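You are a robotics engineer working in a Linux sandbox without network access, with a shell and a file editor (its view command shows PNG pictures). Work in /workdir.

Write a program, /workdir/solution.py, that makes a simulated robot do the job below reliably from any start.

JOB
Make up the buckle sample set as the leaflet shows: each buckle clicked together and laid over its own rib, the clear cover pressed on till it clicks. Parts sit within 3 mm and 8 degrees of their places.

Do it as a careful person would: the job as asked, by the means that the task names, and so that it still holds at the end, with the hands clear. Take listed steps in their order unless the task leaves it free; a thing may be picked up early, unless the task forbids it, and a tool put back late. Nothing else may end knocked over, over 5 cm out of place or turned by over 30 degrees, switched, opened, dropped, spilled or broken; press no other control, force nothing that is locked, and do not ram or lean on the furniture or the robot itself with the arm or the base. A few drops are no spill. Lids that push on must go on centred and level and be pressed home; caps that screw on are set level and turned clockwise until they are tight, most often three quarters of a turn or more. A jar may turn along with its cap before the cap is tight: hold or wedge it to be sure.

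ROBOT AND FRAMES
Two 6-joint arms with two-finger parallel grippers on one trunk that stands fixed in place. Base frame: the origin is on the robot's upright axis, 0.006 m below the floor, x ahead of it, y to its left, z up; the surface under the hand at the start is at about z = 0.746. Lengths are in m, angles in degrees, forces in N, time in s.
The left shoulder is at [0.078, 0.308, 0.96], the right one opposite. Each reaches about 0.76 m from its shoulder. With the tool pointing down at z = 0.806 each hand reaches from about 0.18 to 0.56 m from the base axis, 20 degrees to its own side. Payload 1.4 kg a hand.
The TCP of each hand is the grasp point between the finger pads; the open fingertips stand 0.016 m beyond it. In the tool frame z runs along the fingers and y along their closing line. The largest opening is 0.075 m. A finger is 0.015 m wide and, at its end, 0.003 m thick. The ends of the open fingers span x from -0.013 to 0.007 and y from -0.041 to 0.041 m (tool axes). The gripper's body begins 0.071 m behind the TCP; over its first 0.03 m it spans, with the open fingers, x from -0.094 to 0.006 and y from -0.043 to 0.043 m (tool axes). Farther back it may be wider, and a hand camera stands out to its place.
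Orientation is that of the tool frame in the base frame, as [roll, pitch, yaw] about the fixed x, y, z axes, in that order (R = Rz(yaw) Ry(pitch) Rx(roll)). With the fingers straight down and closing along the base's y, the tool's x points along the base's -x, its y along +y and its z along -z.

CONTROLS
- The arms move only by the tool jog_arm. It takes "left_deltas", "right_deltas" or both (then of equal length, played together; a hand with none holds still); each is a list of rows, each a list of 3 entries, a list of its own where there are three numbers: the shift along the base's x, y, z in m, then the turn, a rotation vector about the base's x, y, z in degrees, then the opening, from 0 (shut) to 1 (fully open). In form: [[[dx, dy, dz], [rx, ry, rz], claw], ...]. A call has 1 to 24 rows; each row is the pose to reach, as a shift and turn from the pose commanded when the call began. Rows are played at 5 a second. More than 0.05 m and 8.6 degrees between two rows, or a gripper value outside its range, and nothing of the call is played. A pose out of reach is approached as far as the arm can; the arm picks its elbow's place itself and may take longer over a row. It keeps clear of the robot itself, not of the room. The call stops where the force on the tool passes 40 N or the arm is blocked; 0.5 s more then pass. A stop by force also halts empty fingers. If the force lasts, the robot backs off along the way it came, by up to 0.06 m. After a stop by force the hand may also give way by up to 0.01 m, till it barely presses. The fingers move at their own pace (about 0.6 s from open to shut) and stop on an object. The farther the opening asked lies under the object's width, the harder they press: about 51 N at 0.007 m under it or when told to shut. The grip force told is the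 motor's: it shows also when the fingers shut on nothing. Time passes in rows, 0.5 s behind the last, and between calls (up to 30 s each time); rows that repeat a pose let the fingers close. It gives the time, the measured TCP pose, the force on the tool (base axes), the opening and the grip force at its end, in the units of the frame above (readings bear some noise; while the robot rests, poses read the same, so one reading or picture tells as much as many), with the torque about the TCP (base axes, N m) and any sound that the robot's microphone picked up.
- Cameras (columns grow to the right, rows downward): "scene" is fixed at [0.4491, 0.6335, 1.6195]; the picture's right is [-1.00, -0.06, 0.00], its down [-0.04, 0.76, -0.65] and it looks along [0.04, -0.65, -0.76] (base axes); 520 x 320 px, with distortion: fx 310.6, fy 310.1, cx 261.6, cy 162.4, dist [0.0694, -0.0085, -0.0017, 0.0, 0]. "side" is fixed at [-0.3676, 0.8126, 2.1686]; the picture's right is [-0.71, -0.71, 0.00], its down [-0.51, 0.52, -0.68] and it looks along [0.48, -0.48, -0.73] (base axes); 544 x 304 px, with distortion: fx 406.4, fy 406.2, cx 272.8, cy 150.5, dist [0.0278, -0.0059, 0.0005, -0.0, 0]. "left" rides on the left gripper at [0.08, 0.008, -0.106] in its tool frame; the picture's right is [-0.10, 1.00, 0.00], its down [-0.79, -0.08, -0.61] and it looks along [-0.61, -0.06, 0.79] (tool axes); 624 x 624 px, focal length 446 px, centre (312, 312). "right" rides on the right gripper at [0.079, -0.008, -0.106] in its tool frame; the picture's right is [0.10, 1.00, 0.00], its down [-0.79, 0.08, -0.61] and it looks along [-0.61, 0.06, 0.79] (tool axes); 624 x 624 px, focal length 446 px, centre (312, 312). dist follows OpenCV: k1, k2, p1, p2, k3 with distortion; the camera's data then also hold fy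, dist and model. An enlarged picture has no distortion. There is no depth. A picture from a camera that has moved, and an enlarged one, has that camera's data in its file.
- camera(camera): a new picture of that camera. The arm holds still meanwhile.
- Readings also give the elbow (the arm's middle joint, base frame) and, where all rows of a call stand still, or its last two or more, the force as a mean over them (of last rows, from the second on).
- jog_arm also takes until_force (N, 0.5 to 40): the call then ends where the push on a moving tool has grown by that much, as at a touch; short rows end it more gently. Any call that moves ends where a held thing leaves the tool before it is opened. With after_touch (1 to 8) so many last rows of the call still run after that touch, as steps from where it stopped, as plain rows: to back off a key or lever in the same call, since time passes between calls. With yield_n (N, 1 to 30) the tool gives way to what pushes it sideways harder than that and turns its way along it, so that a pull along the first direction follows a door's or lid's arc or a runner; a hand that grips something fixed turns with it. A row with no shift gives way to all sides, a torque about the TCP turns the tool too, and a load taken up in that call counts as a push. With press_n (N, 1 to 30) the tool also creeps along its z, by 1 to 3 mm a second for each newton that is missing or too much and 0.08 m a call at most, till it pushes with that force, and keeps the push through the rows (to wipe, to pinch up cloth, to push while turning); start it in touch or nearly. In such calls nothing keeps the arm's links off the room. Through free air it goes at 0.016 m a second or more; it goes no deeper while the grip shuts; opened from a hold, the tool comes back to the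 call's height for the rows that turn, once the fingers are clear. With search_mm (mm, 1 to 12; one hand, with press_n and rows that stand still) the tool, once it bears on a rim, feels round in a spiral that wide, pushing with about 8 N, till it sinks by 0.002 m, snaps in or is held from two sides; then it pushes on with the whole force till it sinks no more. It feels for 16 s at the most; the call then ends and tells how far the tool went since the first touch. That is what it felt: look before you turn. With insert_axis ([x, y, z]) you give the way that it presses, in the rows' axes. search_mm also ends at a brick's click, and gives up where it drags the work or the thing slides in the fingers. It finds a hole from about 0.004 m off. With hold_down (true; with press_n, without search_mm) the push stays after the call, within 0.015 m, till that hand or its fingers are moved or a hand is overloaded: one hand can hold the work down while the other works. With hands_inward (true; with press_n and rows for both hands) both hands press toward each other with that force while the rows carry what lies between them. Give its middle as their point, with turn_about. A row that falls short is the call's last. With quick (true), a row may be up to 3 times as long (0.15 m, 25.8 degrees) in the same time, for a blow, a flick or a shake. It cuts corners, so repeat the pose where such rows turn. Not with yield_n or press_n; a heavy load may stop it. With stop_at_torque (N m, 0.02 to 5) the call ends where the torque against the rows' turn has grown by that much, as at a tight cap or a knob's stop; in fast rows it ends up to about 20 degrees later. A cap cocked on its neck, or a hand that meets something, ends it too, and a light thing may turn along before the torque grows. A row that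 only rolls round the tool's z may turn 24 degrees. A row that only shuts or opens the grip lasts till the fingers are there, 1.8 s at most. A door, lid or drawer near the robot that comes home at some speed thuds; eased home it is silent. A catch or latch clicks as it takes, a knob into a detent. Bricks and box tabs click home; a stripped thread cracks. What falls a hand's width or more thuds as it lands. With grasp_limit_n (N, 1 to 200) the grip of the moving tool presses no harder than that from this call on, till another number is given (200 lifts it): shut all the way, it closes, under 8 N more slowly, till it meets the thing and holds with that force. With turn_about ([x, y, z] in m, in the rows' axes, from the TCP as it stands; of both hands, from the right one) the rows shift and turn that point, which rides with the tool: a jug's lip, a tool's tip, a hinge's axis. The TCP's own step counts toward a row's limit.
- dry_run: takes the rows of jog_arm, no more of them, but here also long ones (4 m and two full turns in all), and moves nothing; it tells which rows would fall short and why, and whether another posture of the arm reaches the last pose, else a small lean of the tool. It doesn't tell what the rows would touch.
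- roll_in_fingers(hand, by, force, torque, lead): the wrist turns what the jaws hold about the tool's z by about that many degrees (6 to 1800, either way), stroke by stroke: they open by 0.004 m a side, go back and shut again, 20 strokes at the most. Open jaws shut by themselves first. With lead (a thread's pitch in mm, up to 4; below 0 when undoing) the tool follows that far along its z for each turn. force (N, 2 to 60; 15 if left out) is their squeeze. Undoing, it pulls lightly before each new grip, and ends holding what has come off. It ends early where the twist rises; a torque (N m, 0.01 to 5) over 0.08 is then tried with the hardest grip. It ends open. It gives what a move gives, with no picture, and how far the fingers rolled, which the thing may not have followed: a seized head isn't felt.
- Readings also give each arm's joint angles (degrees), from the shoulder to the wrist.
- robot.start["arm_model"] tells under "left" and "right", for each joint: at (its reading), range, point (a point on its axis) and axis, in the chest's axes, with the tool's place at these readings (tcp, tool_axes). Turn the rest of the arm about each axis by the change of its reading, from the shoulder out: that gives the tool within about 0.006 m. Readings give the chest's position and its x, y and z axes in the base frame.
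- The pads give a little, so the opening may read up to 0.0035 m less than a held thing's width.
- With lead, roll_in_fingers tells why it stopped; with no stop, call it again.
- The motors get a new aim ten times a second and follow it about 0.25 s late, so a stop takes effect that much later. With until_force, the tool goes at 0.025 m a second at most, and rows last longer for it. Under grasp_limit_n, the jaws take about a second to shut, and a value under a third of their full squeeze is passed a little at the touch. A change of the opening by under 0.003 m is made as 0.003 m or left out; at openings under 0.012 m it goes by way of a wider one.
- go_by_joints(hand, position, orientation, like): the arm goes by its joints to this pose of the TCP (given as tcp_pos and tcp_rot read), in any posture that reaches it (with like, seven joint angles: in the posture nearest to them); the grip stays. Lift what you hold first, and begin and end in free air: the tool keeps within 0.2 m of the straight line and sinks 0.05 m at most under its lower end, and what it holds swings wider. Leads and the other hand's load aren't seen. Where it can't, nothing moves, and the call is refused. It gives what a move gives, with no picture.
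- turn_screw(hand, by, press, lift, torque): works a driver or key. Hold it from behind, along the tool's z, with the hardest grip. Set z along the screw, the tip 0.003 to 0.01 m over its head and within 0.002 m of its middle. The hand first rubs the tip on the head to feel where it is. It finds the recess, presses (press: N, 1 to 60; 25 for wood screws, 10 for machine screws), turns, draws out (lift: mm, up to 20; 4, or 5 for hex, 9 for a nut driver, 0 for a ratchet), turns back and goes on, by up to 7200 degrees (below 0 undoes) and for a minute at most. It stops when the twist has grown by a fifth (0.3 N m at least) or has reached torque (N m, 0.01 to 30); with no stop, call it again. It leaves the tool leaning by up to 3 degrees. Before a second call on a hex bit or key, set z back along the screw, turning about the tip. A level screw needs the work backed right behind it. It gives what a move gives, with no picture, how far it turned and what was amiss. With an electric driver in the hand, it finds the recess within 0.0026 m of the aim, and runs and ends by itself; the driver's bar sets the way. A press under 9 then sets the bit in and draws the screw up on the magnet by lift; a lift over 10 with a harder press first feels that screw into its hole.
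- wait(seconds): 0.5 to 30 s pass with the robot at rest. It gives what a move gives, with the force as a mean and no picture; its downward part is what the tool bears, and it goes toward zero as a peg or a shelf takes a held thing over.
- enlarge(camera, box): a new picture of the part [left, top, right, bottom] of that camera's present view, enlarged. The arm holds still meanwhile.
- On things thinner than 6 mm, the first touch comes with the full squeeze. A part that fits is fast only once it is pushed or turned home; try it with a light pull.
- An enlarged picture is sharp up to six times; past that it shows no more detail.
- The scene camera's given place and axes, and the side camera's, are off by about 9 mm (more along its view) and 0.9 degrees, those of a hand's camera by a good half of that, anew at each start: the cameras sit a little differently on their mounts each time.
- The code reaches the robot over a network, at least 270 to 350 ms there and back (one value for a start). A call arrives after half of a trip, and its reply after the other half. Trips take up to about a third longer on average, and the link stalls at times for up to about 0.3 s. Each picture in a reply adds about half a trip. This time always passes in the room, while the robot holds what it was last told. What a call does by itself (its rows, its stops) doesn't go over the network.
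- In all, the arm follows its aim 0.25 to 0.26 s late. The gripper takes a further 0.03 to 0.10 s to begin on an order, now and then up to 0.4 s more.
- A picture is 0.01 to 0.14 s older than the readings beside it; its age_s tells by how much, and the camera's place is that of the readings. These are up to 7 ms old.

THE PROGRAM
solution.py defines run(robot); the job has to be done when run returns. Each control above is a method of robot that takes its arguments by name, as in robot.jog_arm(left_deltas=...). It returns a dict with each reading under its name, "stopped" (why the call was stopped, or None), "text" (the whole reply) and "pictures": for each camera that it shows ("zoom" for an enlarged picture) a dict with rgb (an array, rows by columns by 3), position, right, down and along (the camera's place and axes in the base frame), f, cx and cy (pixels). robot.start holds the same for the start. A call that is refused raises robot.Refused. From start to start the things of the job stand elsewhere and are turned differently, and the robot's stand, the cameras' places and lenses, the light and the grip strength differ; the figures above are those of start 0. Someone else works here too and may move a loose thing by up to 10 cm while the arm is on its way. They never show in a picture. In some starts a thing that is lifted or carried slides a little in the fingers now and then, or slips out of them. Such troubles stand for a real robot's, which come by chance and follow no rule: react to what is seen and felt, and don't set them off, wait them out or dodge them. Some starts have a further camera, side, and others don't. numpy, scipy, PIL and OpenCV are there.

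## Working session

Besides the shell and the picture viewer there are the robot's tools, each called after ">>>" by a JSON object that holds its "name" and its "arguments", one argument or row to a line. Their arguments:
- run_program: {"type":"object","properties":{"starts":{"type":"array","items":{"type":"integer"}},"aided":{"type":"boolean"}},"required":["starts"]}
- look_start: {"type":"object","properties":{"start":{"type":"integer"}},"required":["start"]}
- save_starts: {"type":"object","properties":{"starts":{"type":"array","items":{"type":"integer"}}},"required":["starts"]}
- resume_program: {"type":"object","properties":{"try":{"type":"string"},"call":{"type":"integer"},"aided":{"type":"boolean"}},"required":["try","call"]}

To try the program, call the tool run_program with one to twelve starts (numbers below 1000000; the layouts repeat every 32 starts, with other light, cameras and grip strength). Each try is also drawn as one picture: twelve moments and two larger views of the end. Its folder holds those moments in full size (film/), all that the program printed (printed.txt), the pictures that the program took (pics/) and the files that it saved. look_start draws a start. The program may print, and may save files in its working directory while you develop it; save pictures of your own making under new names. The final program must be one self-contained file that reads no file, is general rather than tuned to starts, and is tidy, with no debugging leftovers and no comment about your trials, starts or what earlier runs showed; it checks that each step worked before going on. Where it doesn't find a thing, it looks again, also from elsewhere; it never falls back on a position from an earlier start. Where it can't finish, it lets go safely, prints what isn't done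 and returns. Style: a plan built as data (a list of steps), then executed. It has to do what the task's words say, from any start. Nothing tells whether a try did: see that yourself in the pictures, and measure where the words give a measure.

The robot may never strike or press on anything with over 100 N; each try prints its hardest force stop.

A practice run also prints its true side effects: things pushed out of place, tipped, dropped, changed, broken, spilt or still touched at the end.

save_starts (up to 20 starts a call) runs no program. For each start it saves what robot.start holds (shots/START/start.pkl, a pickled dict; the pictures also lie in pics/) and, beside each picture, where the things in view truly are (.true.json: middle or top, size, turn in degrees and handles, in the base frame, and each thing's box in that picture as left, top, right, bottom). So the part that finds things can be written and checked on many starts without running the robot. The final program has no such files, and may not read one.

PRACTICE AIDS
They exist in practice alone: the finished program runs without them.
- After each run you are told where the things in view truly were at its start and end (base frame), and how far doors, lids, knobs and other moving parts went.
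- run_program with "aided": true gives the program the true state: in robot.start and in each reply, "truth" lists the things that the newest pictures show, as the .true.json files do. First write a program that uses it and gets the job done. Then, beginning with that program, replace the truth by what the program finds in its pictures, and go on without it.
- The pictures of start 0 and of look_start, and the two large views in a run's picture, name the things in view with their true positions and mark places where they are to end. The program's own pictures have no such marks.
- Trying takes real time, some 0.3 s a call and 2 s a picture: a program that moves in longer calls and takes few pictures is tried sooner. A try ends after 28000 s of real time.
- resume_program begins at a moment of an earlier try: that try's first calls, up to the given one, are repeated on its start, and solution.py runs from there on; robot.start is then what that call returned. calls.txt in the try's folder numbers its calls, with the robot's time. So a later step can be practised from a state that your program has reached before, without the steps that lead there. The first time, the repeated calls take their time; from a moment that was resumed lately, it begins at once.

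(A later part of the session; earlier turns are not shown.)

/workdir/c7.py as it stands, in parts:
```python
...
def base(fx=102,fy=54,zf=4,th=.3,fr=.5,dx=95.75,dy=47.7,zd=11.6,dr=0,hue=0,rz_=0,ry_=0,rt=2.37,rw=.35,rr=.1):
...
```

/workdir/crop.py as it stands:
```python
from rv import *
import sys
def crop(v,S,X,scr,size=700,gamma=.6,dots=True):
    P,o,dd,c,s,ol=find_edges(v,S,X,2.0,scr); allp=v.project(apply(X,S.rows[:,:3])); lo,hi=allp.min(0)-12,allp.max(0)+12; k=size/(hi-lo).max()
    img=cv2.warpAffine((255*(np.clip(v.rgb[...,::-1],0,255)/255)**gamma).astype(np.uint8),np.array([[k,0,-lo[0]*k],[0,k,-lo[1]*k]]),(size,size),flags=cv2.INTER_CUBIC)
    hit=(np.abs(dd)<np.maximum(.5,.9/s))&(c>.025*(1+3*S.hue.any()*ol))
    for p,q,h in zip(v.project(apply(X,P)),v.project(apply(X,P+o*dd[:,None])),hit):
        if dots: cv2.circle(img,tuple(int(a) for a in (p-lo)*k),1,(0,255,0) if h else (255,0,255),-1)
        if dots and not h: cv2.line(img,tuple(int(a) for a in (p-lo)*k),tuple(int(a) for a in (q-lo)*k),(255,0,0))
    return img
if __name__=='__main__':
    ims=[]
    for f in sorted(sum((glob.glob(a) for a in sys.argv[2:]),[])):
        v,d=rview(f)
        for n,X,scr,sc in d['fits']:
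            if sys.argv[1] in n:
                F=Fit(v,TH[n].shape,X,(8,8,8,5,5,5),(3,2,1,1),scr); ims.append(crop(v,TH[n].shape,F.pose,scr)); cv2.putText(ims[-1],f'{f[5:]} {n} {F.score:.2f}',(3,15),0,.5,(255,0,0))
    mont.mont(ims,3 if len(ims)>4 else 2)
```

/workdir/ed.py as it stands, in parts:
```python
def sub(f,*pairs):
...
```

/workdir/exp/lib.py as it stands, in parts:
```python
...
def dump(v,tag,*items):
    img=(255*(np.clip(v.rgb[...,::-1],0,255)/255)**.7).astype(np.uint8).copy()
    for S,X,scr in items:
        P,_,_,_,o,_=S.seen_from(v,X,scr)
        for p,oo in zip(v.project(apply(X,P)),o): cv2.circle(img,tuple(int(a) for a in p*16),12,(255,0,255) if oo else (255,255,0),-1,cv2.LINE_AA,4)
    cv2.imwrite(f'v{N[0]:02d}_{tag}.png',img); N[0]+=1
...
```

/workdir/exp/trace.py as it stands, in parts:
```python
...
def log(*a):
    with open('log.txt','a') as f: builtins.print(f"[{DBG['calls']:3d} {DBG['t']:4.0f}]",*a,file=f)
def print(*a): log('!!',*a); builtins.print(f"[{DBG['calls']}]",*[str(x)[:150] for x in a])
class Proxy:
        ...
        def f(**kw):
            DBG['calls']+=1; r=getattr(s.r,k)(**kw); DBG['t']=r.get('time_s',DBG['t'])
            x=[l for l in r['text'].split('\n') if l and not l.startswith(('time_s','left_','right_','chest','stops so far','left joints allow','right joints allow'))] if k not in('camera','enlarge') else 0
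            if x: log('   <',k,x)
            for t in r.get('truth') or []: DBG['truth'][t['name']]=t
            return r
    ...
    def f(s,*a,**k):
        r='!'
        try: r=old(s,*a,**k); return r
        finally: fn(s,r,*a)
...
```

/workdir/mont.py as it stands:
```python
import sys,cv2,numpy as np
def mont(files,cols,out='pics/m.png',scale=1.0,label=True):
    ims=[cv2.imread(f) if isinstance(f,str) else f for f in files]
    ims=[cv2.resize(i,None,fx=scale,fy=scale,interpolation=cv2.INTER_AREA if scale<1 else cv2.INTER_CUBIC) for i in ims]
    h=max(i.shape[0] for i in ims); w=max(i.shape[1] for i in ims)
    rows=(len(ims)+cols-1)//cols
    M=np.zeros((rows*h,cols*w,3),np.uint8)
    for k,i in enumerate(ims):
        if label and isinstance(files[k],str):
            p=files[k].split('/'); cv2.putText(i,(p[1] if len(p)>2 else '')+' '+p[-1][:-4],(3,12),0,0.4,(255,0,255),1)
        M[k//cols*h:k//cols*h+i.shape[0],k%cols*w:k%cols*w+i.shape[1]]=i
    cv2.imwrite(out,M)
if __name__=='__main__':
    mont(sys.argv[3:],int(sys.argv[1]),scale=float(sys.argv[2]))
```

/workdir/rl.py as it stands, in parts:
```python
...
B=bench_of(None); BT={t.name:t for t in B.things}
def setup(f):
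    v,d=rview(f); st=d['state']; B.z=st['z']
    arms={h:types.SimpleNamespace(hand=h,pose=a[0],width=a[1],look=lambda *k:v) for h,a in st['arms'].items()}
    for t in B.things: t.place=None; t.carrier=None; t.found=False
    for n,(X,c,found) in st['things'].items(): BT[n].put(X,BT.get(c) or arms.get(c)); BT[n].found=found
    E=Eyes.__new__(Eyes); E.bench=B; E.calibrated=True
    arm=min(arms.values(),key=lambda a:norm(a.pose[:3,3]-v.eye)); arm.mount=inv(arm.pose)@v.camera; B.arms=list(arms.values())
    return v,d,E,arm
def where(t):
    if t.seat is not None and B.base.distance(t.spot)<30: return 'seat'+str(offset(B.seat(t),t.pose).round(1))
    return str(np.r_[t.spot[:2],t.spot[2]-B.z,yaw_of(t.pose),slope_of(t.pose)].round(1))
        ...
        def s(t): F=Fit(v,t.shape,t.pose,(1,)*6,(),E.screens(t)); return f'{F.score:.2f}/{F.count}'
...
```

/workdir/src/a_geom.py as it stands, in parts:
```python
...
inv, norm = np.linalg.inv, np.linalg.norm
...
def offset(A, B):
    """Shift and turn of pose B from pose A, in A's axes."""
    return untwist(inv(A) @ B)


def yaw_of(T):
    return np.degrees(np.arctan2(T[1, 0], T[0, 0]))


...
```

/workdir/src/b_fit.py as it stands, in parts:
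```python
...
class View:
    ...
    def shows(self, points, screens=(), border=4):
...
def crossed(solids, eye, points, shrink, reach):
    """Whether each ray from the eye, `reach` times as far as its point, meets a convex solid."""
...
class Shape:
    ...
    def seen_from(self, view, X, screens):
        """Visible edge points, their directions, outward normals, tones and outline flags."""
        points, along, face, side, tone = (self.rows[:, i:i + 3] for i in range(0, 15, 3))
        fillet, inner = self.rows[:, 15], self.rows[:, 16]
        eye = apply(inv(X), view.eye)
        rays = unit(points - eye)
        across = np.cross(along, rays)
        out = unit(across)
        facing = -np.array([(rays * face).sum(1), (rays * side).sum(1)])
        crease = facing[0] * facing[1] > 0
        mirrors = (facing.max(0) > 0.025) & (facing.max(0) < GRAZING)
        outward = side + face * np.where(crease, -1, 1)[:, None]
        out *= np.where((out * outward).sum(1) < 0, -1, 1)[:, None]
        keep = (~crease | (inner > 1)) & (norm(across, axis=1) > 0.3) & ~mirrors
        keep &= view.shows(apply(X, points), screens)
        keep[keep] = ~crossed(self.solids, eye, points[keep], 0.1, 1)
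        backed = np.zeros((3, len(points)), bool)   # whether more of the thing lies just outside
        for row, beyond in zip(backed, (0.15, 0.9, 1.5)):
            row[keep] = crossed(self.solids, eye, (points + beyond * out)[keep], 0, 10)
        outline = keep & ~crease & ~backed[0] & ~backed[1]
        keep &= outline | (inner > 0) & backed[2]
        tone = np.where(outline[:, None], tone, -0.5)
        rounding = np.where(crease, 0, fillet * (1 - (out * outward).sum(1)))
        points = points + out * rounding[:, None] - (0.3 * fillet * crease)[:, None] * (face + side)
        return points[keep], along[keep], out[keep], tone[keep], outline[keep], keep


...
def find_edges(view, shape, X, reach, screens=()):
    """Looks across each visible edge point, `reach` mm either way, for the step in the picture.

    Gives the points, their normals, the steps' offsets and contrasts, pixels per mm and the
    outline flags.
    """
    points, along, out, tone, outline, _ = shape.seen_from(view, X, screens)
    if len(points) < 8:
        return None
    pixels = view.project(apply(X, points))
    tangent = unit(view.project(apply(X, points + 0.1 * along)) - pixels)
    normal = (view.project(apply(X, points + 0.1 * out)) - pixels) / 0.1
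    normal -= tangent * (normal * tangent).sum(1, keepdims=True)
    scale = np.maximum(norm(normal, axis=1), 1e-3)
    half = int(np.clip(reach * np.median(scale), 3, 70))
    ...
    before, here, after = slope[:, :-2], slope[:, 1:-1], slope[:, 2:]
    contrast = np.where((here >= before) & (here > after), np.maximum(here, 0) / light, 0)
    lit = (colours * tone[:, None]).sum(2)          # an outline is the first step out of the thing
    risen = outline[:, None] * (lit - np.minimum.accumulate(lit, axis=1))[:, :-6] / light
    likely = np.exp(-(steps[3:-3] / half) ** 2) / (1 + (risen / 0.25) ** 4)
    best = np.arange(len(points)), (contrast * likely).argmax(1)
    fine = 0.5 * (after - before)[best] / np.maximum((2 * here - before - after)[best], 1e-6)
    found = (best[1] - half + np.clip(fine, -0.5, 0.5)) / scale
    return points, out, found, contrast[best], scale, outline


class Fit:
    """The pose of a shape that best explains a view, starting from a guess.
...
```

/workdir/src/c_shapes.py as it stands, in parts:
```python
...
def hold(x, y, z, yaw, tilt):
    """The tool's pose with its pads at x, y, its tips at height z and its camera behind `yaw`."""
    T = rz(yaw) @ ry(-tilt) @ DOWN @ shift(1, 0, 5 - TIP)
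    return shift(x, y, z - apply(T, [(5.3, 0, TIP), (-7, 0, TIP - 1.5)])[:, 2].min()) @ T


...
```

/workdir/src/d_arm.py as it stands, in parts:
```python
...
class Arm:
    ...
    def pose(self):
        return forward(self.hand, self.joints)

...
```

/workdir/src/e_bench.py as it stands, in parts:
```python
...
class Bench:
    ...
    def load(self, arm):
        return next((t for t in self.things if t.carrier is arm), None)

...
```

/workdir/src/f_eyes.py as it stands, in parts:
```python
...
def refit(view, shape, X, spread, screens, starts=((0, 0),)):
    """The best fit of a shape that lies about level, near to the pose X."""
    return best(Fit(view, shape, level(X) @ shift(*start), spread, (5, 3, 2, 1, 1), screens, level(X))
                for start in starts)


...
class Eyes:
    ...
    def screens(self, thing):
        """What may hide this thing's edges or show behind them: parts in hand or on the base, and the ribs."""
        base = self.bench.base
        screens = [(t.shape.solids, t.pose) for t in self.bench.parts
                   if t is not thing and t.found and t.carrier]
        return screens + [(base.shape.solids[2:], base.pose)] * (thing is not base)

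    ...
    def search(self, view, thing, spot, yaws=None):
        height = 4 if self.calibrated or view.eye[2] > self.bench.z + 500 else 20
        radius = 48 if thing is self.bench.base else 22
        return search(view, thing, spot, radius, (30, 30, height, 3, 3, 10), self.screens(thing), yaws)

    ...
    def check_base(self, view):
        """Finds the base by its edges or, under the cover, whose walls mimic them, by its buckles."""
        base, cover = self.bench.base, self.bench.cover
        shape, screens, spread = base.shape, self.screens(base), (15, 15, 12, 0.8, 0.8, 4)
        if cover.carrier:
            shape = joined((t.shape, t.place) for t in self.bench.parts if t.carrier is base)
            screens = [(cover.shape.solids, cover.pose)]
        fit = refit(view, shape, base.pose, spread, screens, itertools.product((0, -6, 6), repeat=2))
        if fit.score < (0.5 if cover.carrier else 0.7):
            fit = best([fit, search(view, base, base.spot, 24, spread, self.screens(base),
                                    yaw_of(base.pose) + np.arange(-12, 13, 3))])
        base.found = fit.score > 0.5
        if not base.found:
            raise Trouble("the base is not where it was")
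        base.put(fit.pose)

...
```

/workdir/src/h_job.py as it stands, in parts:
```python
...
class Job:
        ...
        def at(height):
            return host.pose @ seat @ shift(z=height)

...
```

View /workdir/pics/m.png

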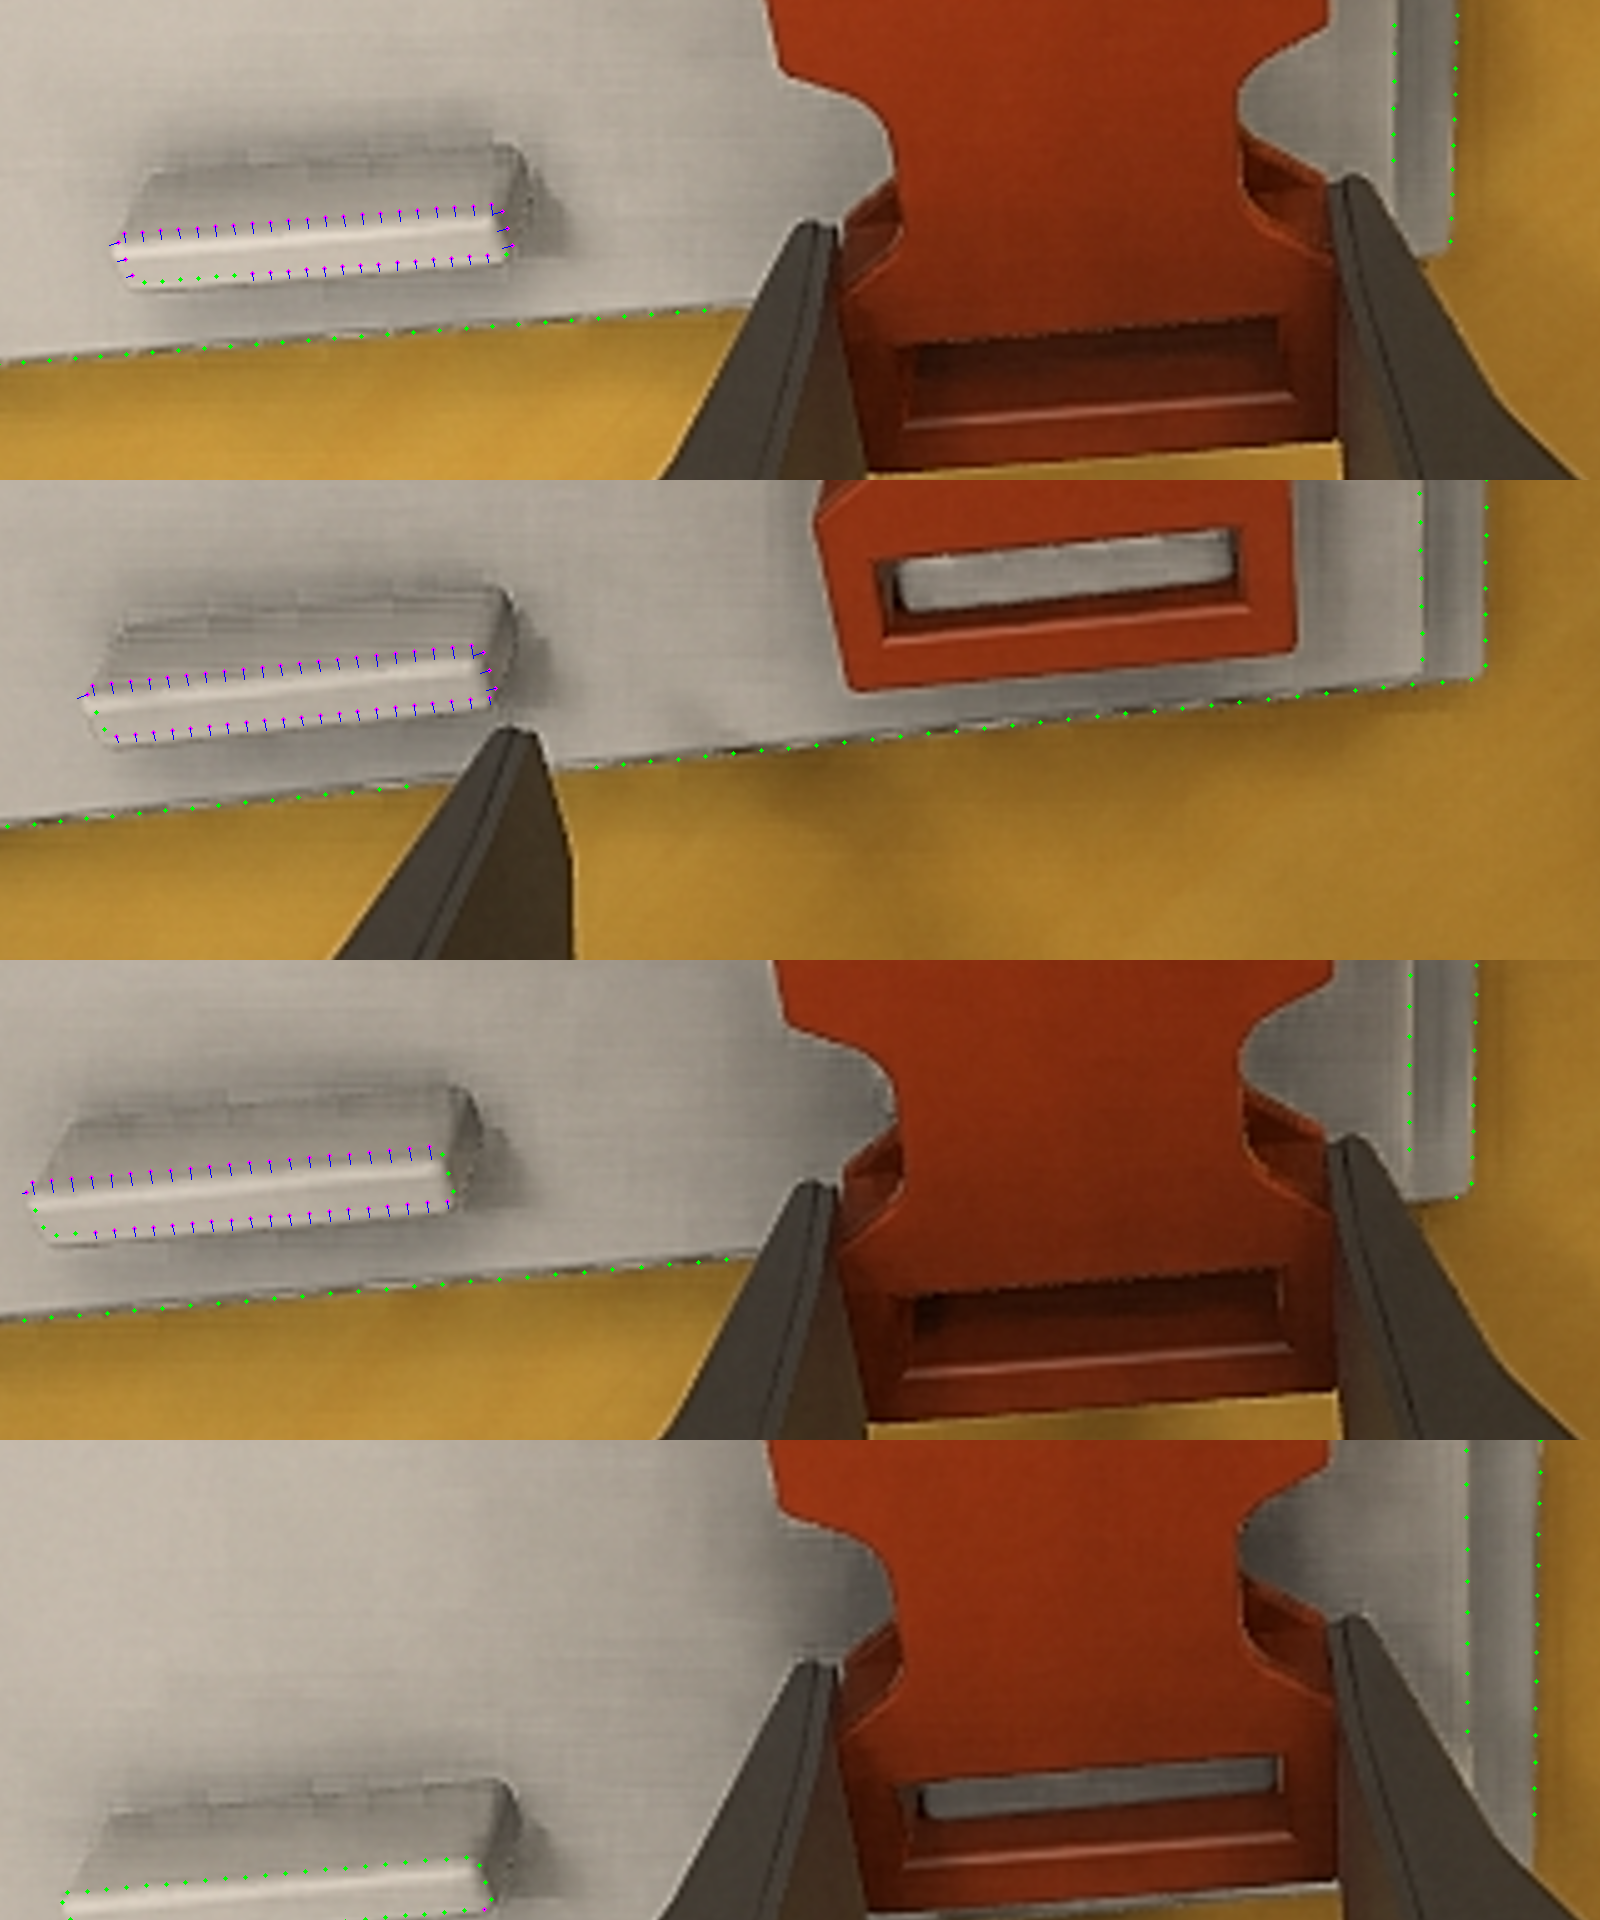

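```bash
cd /workdir && cat ed.py; cat > t28.py <<'E'
# replay check_base on all recorded views
from rl import *
out={}
for run_ in sorted(glob.glob(sys.argv[1])):
    for l in open(f'{run_}/log.txt'):
        m=re.search(r'(watch|locate .) v(\d+) (base|\?):',l)
        if not m: continue
        v,d,E,arm=setup(f'{run_}/v{m[2]}.pkl')
        sc={}; _i=Fit.__init__
        def fi(s,view,shape,*a,**k): _i(s,view,shape,*a,**k); sc[id(s.pose)]=s
        Fit.__init__=fi
        try: E.check_base(v); f=sc[id(B.base.place)]; out[run_,m[2]]=f.score,f.count,f.pose,B.z
        except Trouble: out[run_,m[2]]=0,0,B.base.pose,B.z
        Fit.__init__=_i
pickle.dump(out,open(sys.argv[2],'wb'))
if len(sys.argv)>3:
    old=pickle.load(open(sys.argv[3],'rb'))
    for k in out:
        a,b=old[k],out[k]; o=offset(a[2],b[2])
        if abs(a[0]-b[0])>.06 or np.abs(o).max()>1 or b[0]<.7: print(k,f'{a[0]:.2f}/{a[1]} -> {b[0]:.2f}/{b[1]}',o.round(1),f'z {b[2][2,3]-b[3]:.1f}')
    print(len(out),np.mean([a[0] for a in old.values()]),np.mean([a[0] for a in out.values()]))
E
time python3 t28.py 'runs/037*' /tmp/cb0.pkl
python3 - <<'E'
from ed import sub
sub('src/b_fit.py','''        """Visible edge points, their directions, outward normals, tones and outline flags."""''',
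'''        """Visible edge points, their directions, outward normals, tones and two flags.

        These tell whether a point is on the outline, and whether only a sliver of its face shows.
        """''',
'''        tone = np.where(outline[:, None], tone, -0.5)
''','''        sliver = crossed(self.solids, eye, (points - 1.3 * out - 6 * rays)[keep], 0, 1)
        tone = np.where(outline[:, None], tone, -0.5)
''','tone[keep], outline[keep], keep','tone[keep], outline[keep], sliver',
'    points, along, out, tone, outline, _ = shape.seen_from','    points, along, out, tone, outline, sliver = shape.seen_from',
'''    Gives the points, their normals, the steps' offsets and contrasts, pixels per mm and the
    outline flags.''','''    Gives the points, their normals, the steps' offsets and contrasts, sharp pixels per mm and
    the outline flags.''',
'contrast[best], scale, outline','contrast[best], scale / np.where(sliver, 4, 1), outline')
sub('src/f_eyes.py','''self.screens(base), (15, 15, 12, 0.8, 0.8, 4)''','''self.screens(base), (15, 15, 3, 0.8, 0.8, 4)
        spot, yaw = np.r_[base.spot[:2], self.bench.z], yaw_of(base.pose)''',
'refit(view, shape, base.pose, spread,','refit(view, shape, base.at(spot, yaw), spread,',
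'''search(view, base, base.spot, 24, spread, self.screens(base),
                                    yaw_of(base.pose) + np.arange(-12, 13, 3))])''','''search(view, base, spot, 24, spread, self.screens(base),
                                    yaw + np.arange(-12, 13, 3))])''')
E
python3 t28.py 'runs/037*' /tmp/cb1.pkl /tmp/cb0.pkl
```

```text
def sub(f,*pairs):
    f='/workdir/'+f; s=open(f).read()
    for a,b in zip(pairs[::2],pairs[1::2]):
        if isinstance(a,tuple):
            i=s.index(a[0]); j=s.index(a[1],i+1) if a[1] else len(s); s=s[:i]+b+s[j:]
        else:
            assert s.count(a)==1,(f,a,s.count(a)); s=s.replace(a,b)
    open(f,'w').write(s)
('runs/037_start39', '033') 0.98/156 -> 0.87/151 [ 0.4 -2.6  2.9 -0.1 -0.  -0. ] z -0.4
('runs/037_start39', '034') 0.97/159 -> 0.90/153 [ 0.4 -2.4  2.5 -0.1 -0.  -0. ] z -0.6
('runs/037_start39', '035') 0.99/147 -> 0.92/132 [ 0.6 -4.1  3.7 -0.  -0.  -0. ] z -0.7
('runs/037_start39', '036') 0.99/155 -> 0.93/152 [ 0.3 -2.4  2.6 -0.1 -0.1 -0. ] z -0.5
('runs/037_start39', '046') 0.97/75 -> 1.00/74 [-0.7 -1.4  1.9  0.  -0.1  0. ] z -0.0
('runs/037_start39', '047') 0.95/63 -> 0.98/60 [-0.6 -1.1  1.7  0.  -0.1  0.1] z -0.0
('runs/037_start39', '048') 1.00/70 -> 0.96/68 [-1.4  4.6  3.5  0.  -0.1  0. ] z 0.0
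('runs/037_start39', '049') 0.96/104 -> 0.96/101 [-1.  -1.8  3.   0.  -0.  -0. ] z -0.0
('runs/037_start41', '049') 0.98/64 -> 0.98/66 [ 0.8  1.3 -2.2  0.   0.   0. ] z 0.1
('runs/037_start41', '050') 0.90/62 -> 0.91/64 [ 0.8  1.4 -2.4  0.   0.   0. ] z 0.1
('runs/037_start42', '041') 0.97/68 -> 0.96/70 [ 0.4  0.9 -1.1 -0.   0.1 -0. ] z 0.1
('runs/037_start42', '042') 0.98/52 -> 0.94/54 [ 0.5  0.8 -1.3 -0.   0.1 -0. ] z 0.0
('runs/037_start42', '043') 0.98/57 -> 0.97/60 [ 0.5  0.9 -1.4 -0.   0.  -0. ] z 0.0
('runs/037_start42', '084') 0.90/359 -> 0.75/398 [-9.1  0.   0.  -0.  -0.  -0. ] z -0.4
('runs/037_start43', '045') 1.00/51 -> 1.00/51 [ 0.4  1.  -1.  -0.   0.   0. ] z 0.1
('runs/037_start43', '046') 0.97/76 -> 0.96/75 [-0.7 -1.6  1.4 -0.   0.  -0. ] z -0.3
('runs/037_start43', '047') 0.96/77 -> 0.96/75 [-0.8 -2.   1.8 -0.  -0.  -0. ] z -0.1
('runs/037_start43', '048') 0.97/77 -> 0.97/76 [-0.8 -1.9  1.7 -0.  -0.  -0. ] z -0.1
('runs/037_start43', '049') 0.99/71 -> 1.00/72 [-0.5 -1.2  1.3 -0.   0.  -0. ] z -0.0
('runs/037_start43', '093') 0.82/207 -> 0.69/207 [ 0.2 -1.6  0.1  0.4  0.2 -1.3] z 0.3
('runs/037_start44', '044') 0.72/209 -> 0.99/209 [ 0.2 -0.1  1.  -0.   0.2 -0.1] z 0.5
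('runs/037_start44', '049') 0.82/211 -> 0.72/197 [ 0.3 -1.8  2.4  0.2  0.1 -0.1] z -0.1
('runs/037_start44', '050') 0.88/300 -> 0.87/285 [ 0.7 -3.2  5.7  0.  -0.1 -0.1] z -0.4
('runs/037_start44', '052') 0.82/194 -> 0.98/168 [ 1.2 -4.8  7.8  0.2  0.1 -0.2] z 0.2
('runs/037_start44', '053') 0.72/209 -> 1.00/170 [ 1.4 -5.8  9.2  0.2 -0.1 -0.2] z -0.5
('runs/037_start44', '054') 0.72/221 -> 0.98/172 [ 1.8 -7.5 12.   0.2  0.  -0.2] z 0.5
('runs/037_start44', '057') 0.72/228 -> 0.99/171 [ 1.8 -7.5 11.6  0.2 -0.  -0.2] z 0.2
('runs/037_start44', '060') 0.82/199 -> 0.99/164 [ 1.9 -7.3 11.8  0.   0.1 -0.2] z 0.1
('runs/037_start44', '061') 0.80/198 -> 0.98/164 [ 1.7 -7.3 11.7  0.   0.1 -0.2] z 0.3
('runs/037_start44', '062') 0.82/195 -> 0.98/164 [ 1.8 -7.2 11.6  0.   0.1 -0.1] z 0.3
('runs/037_start44', '063') 0.80/197 -> 0.97/165 [ 1.8 -7.3 12.  -0.   0.1 -0.1] z -0.6
('runs/037_start44', '064') 0.80/196 -> 0.98/164 [ 1.7 -7.1 11.6 -0.   0.1 -0.2] z 0.2
('runs/037_start45', '030') 0.99/188 -> 0.95/185 [ 0.3 -1.3  2.2 -0.  -0.   0. ] z -0.2
('runs/037_start45', '067') 0.98/161 -> 0.96/162 [ 0.6  1.9 -2.3 -0.1 -0.  -0. ] z 0.2
('runs/037_start45', '068') 0.99/154 -> 0.96/156 [ 0.5  1.7 -1.9  0.1 -0.  -0. ] z 0.9
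('runs/037_start45', '069') 0.99/81 -> 0.99/82 [ 0.2  1.  -0.8  0.2 -0.1 -0.1] z 1.6
('runs/037_start46', '041') 0.95/84 -> 0.92/86 [ 0.5  1.1 -1.5  0.  -0.   0. ] z 0.1
('runs/037_start46', '042') 0.95/73 -> 0.97/73 [ 0.4  0.9 -1.3 -0.   0.  -0. ] z 0.0
('runs/037_start46', '043') 0.96/72 -> 0.94/71 [-0.1  4.5  0.3  0.   0.  -0. ] z 0.0
('runs/037_start47', '054') 0.88/85 -> 1.00/81 [-0.7 -1.2  1.6  0.  -0.   0. ] z -0.1
('runs/037_start47', '055') 0.91/86 -> 0.98/82 [-0.8 -1.3  1.8  0.  -0.1  0. ] z -0.1
('runs/037_start47', '056') 0.90/86 -> 0.99/81 [-0.8 -1.3  1.7  0.  -0.1  0. ] z -0.0
380 0.957019281271171 0.9614055340114197
real	2m28.071s
user	2m26.744s
sys	0m0.281s
```

```bash
cd /workdir && python3 mont.py 3 0.9 runs/037_start39/v046.jpg runs/037_start39/v048.jpg runs/037_start39/v049.jpg runs/037_start46/v042.jpg runs/037_start46/v043.jpg runs/037_start42/v084.jpg; grep -h "black housing" runs/037_start{39,41,42,43,46,47}/log.txt | grep -E "watch|locate l.*base" | cut -c1-150
```

```text
[119  284]   watch v046 base:0.97/75 black housing:0.90/178 seat[-1.69  4.28 23.99  0.39 -0.63  0.23] B [ 357.4    6.7   -2.  -133.2    0.2]
[122  289]   watch v047 base:0.95/63 black housing:0.90/170 seat[ 0.74  5.08 23.56  0.36 -0.91  0.14] B [ 357.9    6.6   -1.7 -133.3    0.1]
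[124  294]   watch v048 base:1.00/70 black housing:0.81/145 seat[-0.42 -1.01  3.56 -2.83 -0.44  0.41] B [ 354.2    9.4   -3.5 -133.6    0.1]
[128  302]   locate l v049 base:0.96/104 black housing:0.99/168 seat[ 0.07 -0.24  0.01  0.01 -0.    0.96]
[135  302]   watch v049 base:0.98/64 black housing:0.93/177 seat[-0.53  4.62 25.38  0.51 -0.63  0.22] B [ 357.5    7.8    2.3 -127.9    0.2]
[141  315]   watch v050 base:0.90/62 black housing:0.91/173 seat[ 1.2   5.43 24.77  0.66 -0.93  0.55] B [ 357.7    7.9    2.4 -127.9    0.2]
[143  320]   watch v051 base:0.97/70 black housing:0.81/150 seat[-0.94 -0.93  4.46 -2.47 -0.32  0.46] B [ 353.6   11.1    0.3 -127.8    0.1]
[145  324]   watch v052 base:0.97/72 black housing:0.81/150 seat[-0.8  -0.72  4.23 -2.63 -0.22  0.41] B [ 353.2   11.4    0.3 -127.8    0.1]
[147  327]   watch v053 base:0.99/72 black housing:0.81/150 seat[-0.83 -0.76  4.37 -2.74 -0.19  0.37] B [ 352.7   11.7    0.2 -127.8    0.1]
[151  335]   locate l v054 base:0.95/118 black housing:0.99/118 seat[-0.28  0.49  0.    0.    0.    0.5 ]
[102  246]   watch v041 base:0.97/68 black housing:0.92/179 seat[-1.3   4.11 23.61  0.9  -0.54  0.11] B [ 354.2    3.6    1.1 -127.8    0.1]
[108  259]   watch v042 base:0.98/52 black housing:0.91/171 seat[ 1.98  3.58 21.08  1.15 -0.73 -0.18] B [ 355.3    4.1    1.4 -127.8    0.1]
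[110  262]   watch v043 base:0.98/57 black housing:0.91/173 seat[ 1.19  3.71 21.15  1.13 -0.49 -0.16] B [ 355.1    4.1    1.5 -127.8    0.1]
[112  266]   watch v044 base:0.99/69 black housing:0.79/146 seat[-0.33 -0.56  4.41 -1.43  0.08  0.87] B [ 352.6    6.4    0.  -129.     0. ]
[114  270]   watch v045 base:0.99/68 black housing:0.79/146 seat[-0.66 -0.99  3.83 -1.77  0.2   0.75] B [ 351.5    7.1   -0.4 -128.7    0. ]
[116  274]   watch v046 base:1.00/68 black housing:0.80/147 seat[-0.62 -0.87  3.71 -1.89  0.23  0.72] B [ 351.4    7.5   -0.4 -128.8    0. ]
[120  282]   locate l v047 base:0.98/98 black housing:0.98/124 seat[0.05 0.27 0.01 0.   0.   0.85]
[106  242]   watch v044 base:1.00/58 black housing:0.85/169 seat[-1.32  0.85 20.64  0.56 -0.01  0.1 ] B [ 357.1    4.8    0.9 -128.4    0. ]
[109  248]   watch v045 base:1.00/51 black housing:0.85/170 seat[ 0.73  3.22 20.54  1.17 -0.58 -0.01] B [ 357.4    4.8    1.1 -128.5    0.1]
[111  253]   watch v046 base:0.97/76 black housing:0.81/139 seat[-0.65 -2.2   3.49 -1.54 -0.11  0.73] B [ 354.8    7.6   -1.7 -129.2    0. ]
[113  256]   watch v047 base:0.96/77 black housing:0.82/136 seat[-0.55 -1.95  3.28 -1.68 -0.11  0.69] B [ 354.6    8.    -1.9 -129.2    0. ]
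[115  260]   watch v048 base:0.97/77 black housing:0.81/135 seat[-0.5  -1.83  3.19 -1.68 -0.11  0.68] B [ 354.6    8.    -1.8 -129.2    0. ]
[119  268]   locate l v049 base:0.99/71 black housing:0.81/175 seat[ 0.26 -0.43  0.01  0.    0.    1.09]
[117  283]   watch v041 base:0.95/84 black housing:0.94/177 seat[-2.22  2.01 19.8  -0.44 -0.03  0.1 ] B [ 337.7  -21.2    1.5 -139.3    0.1]
[122  294]   watch v042 base:0.95/73 black housing:0.96/172 seat[ 0.79  3.79 21.13  0.33 -0.78  0.1 ] B [ 337.4  -20.5    1.3 -139.3    0.1]
[124  298]   watch v043 base:0.96/72 black housing:0.88/145 seat[-0.51 -0.71  3.49 -2.36 -0.53  0.52] B [ 334.1  -17.5   -0.3 -139.7    0. ]
[126  302]   watch v044 base:0.99/74 black housing:0.88/145 seat[-0.43 -0.49  3.34 -2.54 -0.44  0.47] B [ 333.7  -16.8   -0.4 -139.6    0.1]
[130  310]   locate l v045 base:0.97/103 black housing:1.00/167 seat[0.19 0.34 0.02 0.01 0.   1.05]
[120  262]   watch v052 base:0.95/86 black housing:0.93/180 seat[-2.33  3.45 24.46  0.32 -0.13  0.31] B [ 329.7  -24.9   -0.2 -143.3    0. ]
[124  270]   watch v053 base:0.97/70 black housing:0.93/174 seat[ 0.43  5.5  24.58  0.6  -0.81  0.36] B [ 329.7  -24.4   -0.2 -143.2    0.1]
[126  274]   watch v054 base:0.88/85 black housing:0.80/146 seat[-0.6  -1.45  4.09 -2.76 -0.51  0.36] B [ 326.7  -21.5   -1.8 -143.3    0.1]
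[128  278]   watch v055 base:0.91/86 black housing:0.81/146 seat[-0.59 -1.32  4.09 -2.98 -0.47  0.33] B [ 326.4  -21.    -1.8 -143.2    0.1]
[130  282]   watch v056 base:0.90/86 black housing:0.80/147 seat[-0.56 -1.18  4.07 -3.19 -0.45  0.28] B [ 326.2  -20.7   -1.8 -143.2    0.1]
[134  290]   locate l v057 base:0.99/111 black housing:0.99/170 seat[ 0.13 -0.21  0.01  0.01 -0.    1.  ]
```

View /workdir/pics/m.png

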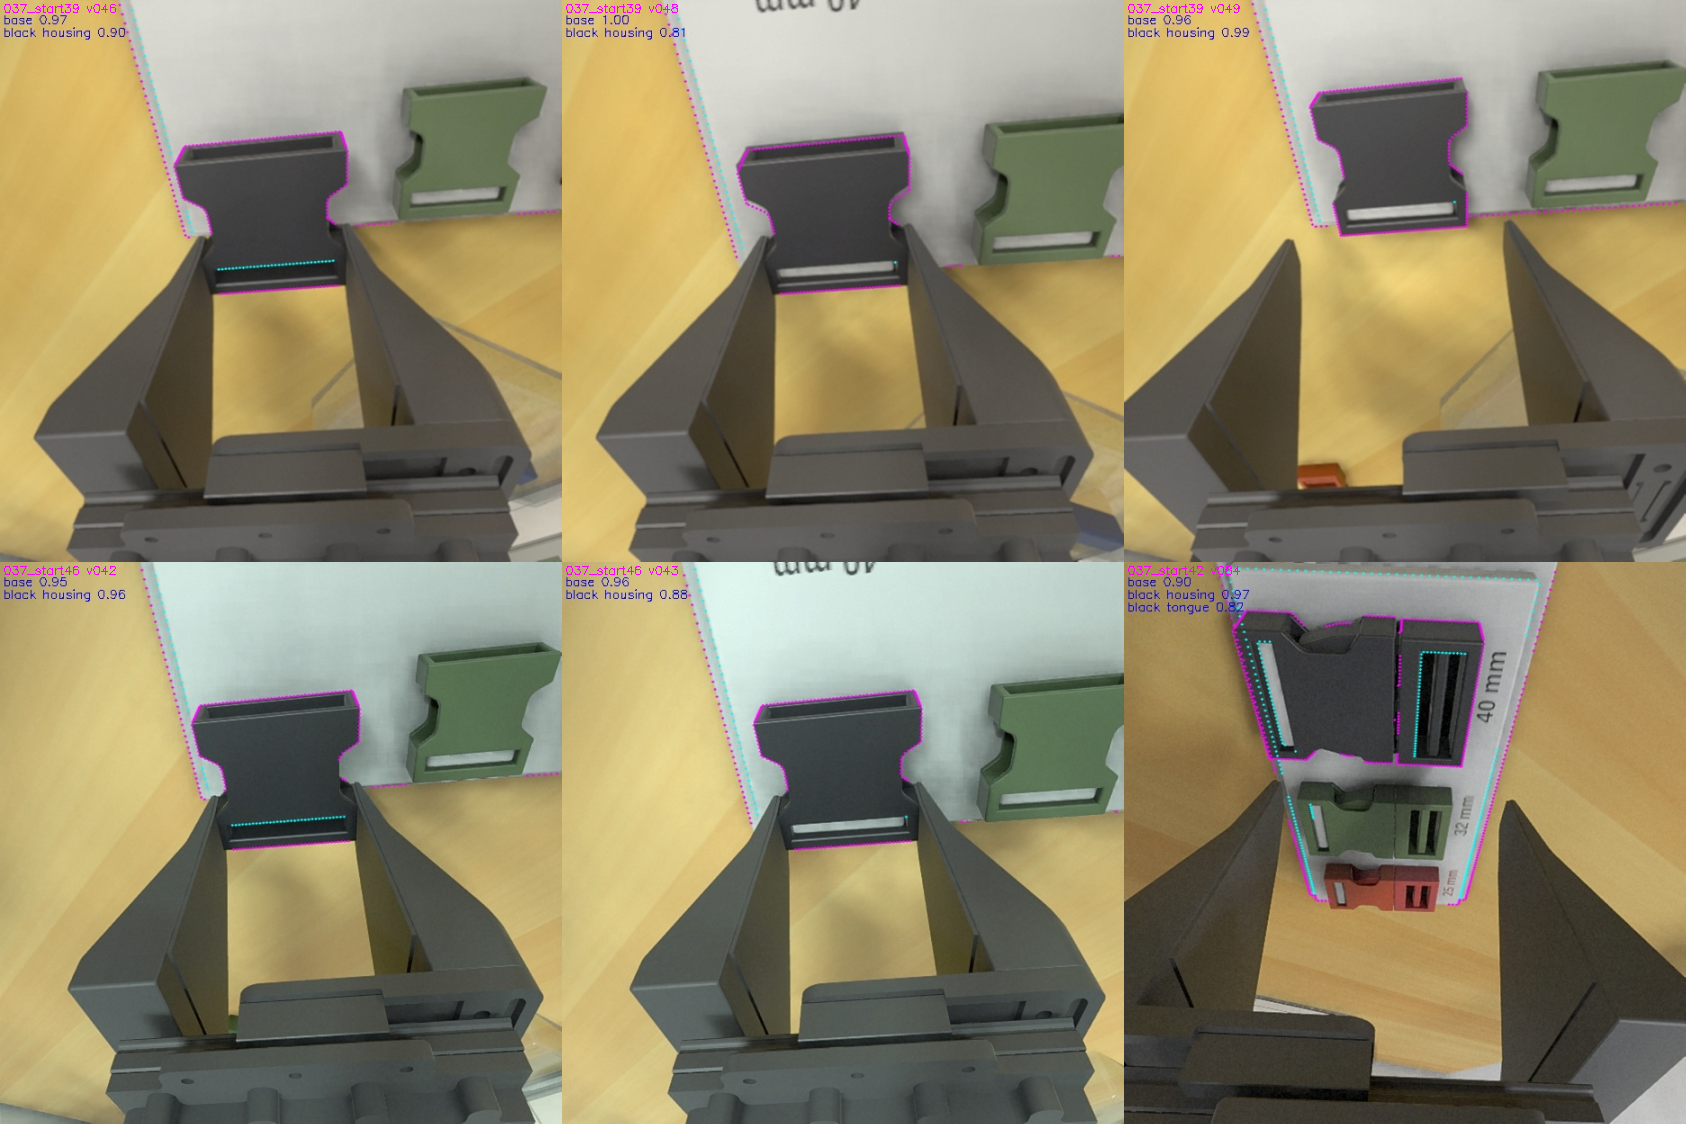

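```bash
cd /workdir && cat > t27.py <<'E'
from rl import *
ims=[]
for f in ('39/v045','39/v046','39/v048','47/v051','47/v053','47/v054'):
    v,d,E,arm=setup(f'runs/037_start{f}.pkl'); t=BT['black housing']
    X=next(x for n,x,_,_ in d['fits'] if n==t.name); sc=E.screens(t)
    ims.append(crop(v,t.shape,X,sc,size=640))
    g=inv(hold(*t.grips[0][:4],0))
    F=Fit(v,t.shape,X,(5,5,5,5,5,5),(4,3,2,1,1),sc); print(f,offset(arm.pose@g,X),F.score,offset(X,F.pose))
mont.mont(ims,3)
E
python3 t27.py
```

```text
39/v045 [ 0.02  1.45  2.65 -0.36  0.1  -0.13] 1.0 [-0.08 -0.09  0.22 -0.33  0.55  0.17]
39/v046 [-0.01  1.1   3.06 -1.02  0.17 -0.13] 0.8932584269662921 [-0.04 -0.08  0.23 -0.34  0.29  0.11]
39/v048 [-0.07  1.91  3.98 -4.38  0.47  0.01] 0.6357142857142857 [ 0.31  0.8  -1.77  7.38 -1.13 -0.32]
47/v051 [-0.13 -0.02  0.15 -0.06  0.17 -0.17] 1.0 [-0.09 -0.12  0.29 -0.35  0.58  0.16]
47/v053 [-0.31 -0.61  0.89 -0.63  0.61 -0.14] 0.9314285714285714 [-0.02 -0.03  0.08 -0.08  0.28  0.12]
47/v054 [-0.35  0.21  1.84 -3.68  0.88  0.06] 0.782312925170068 [ 0.07 -0.89 -0.76  2.91 -0.11 -0.08]
```

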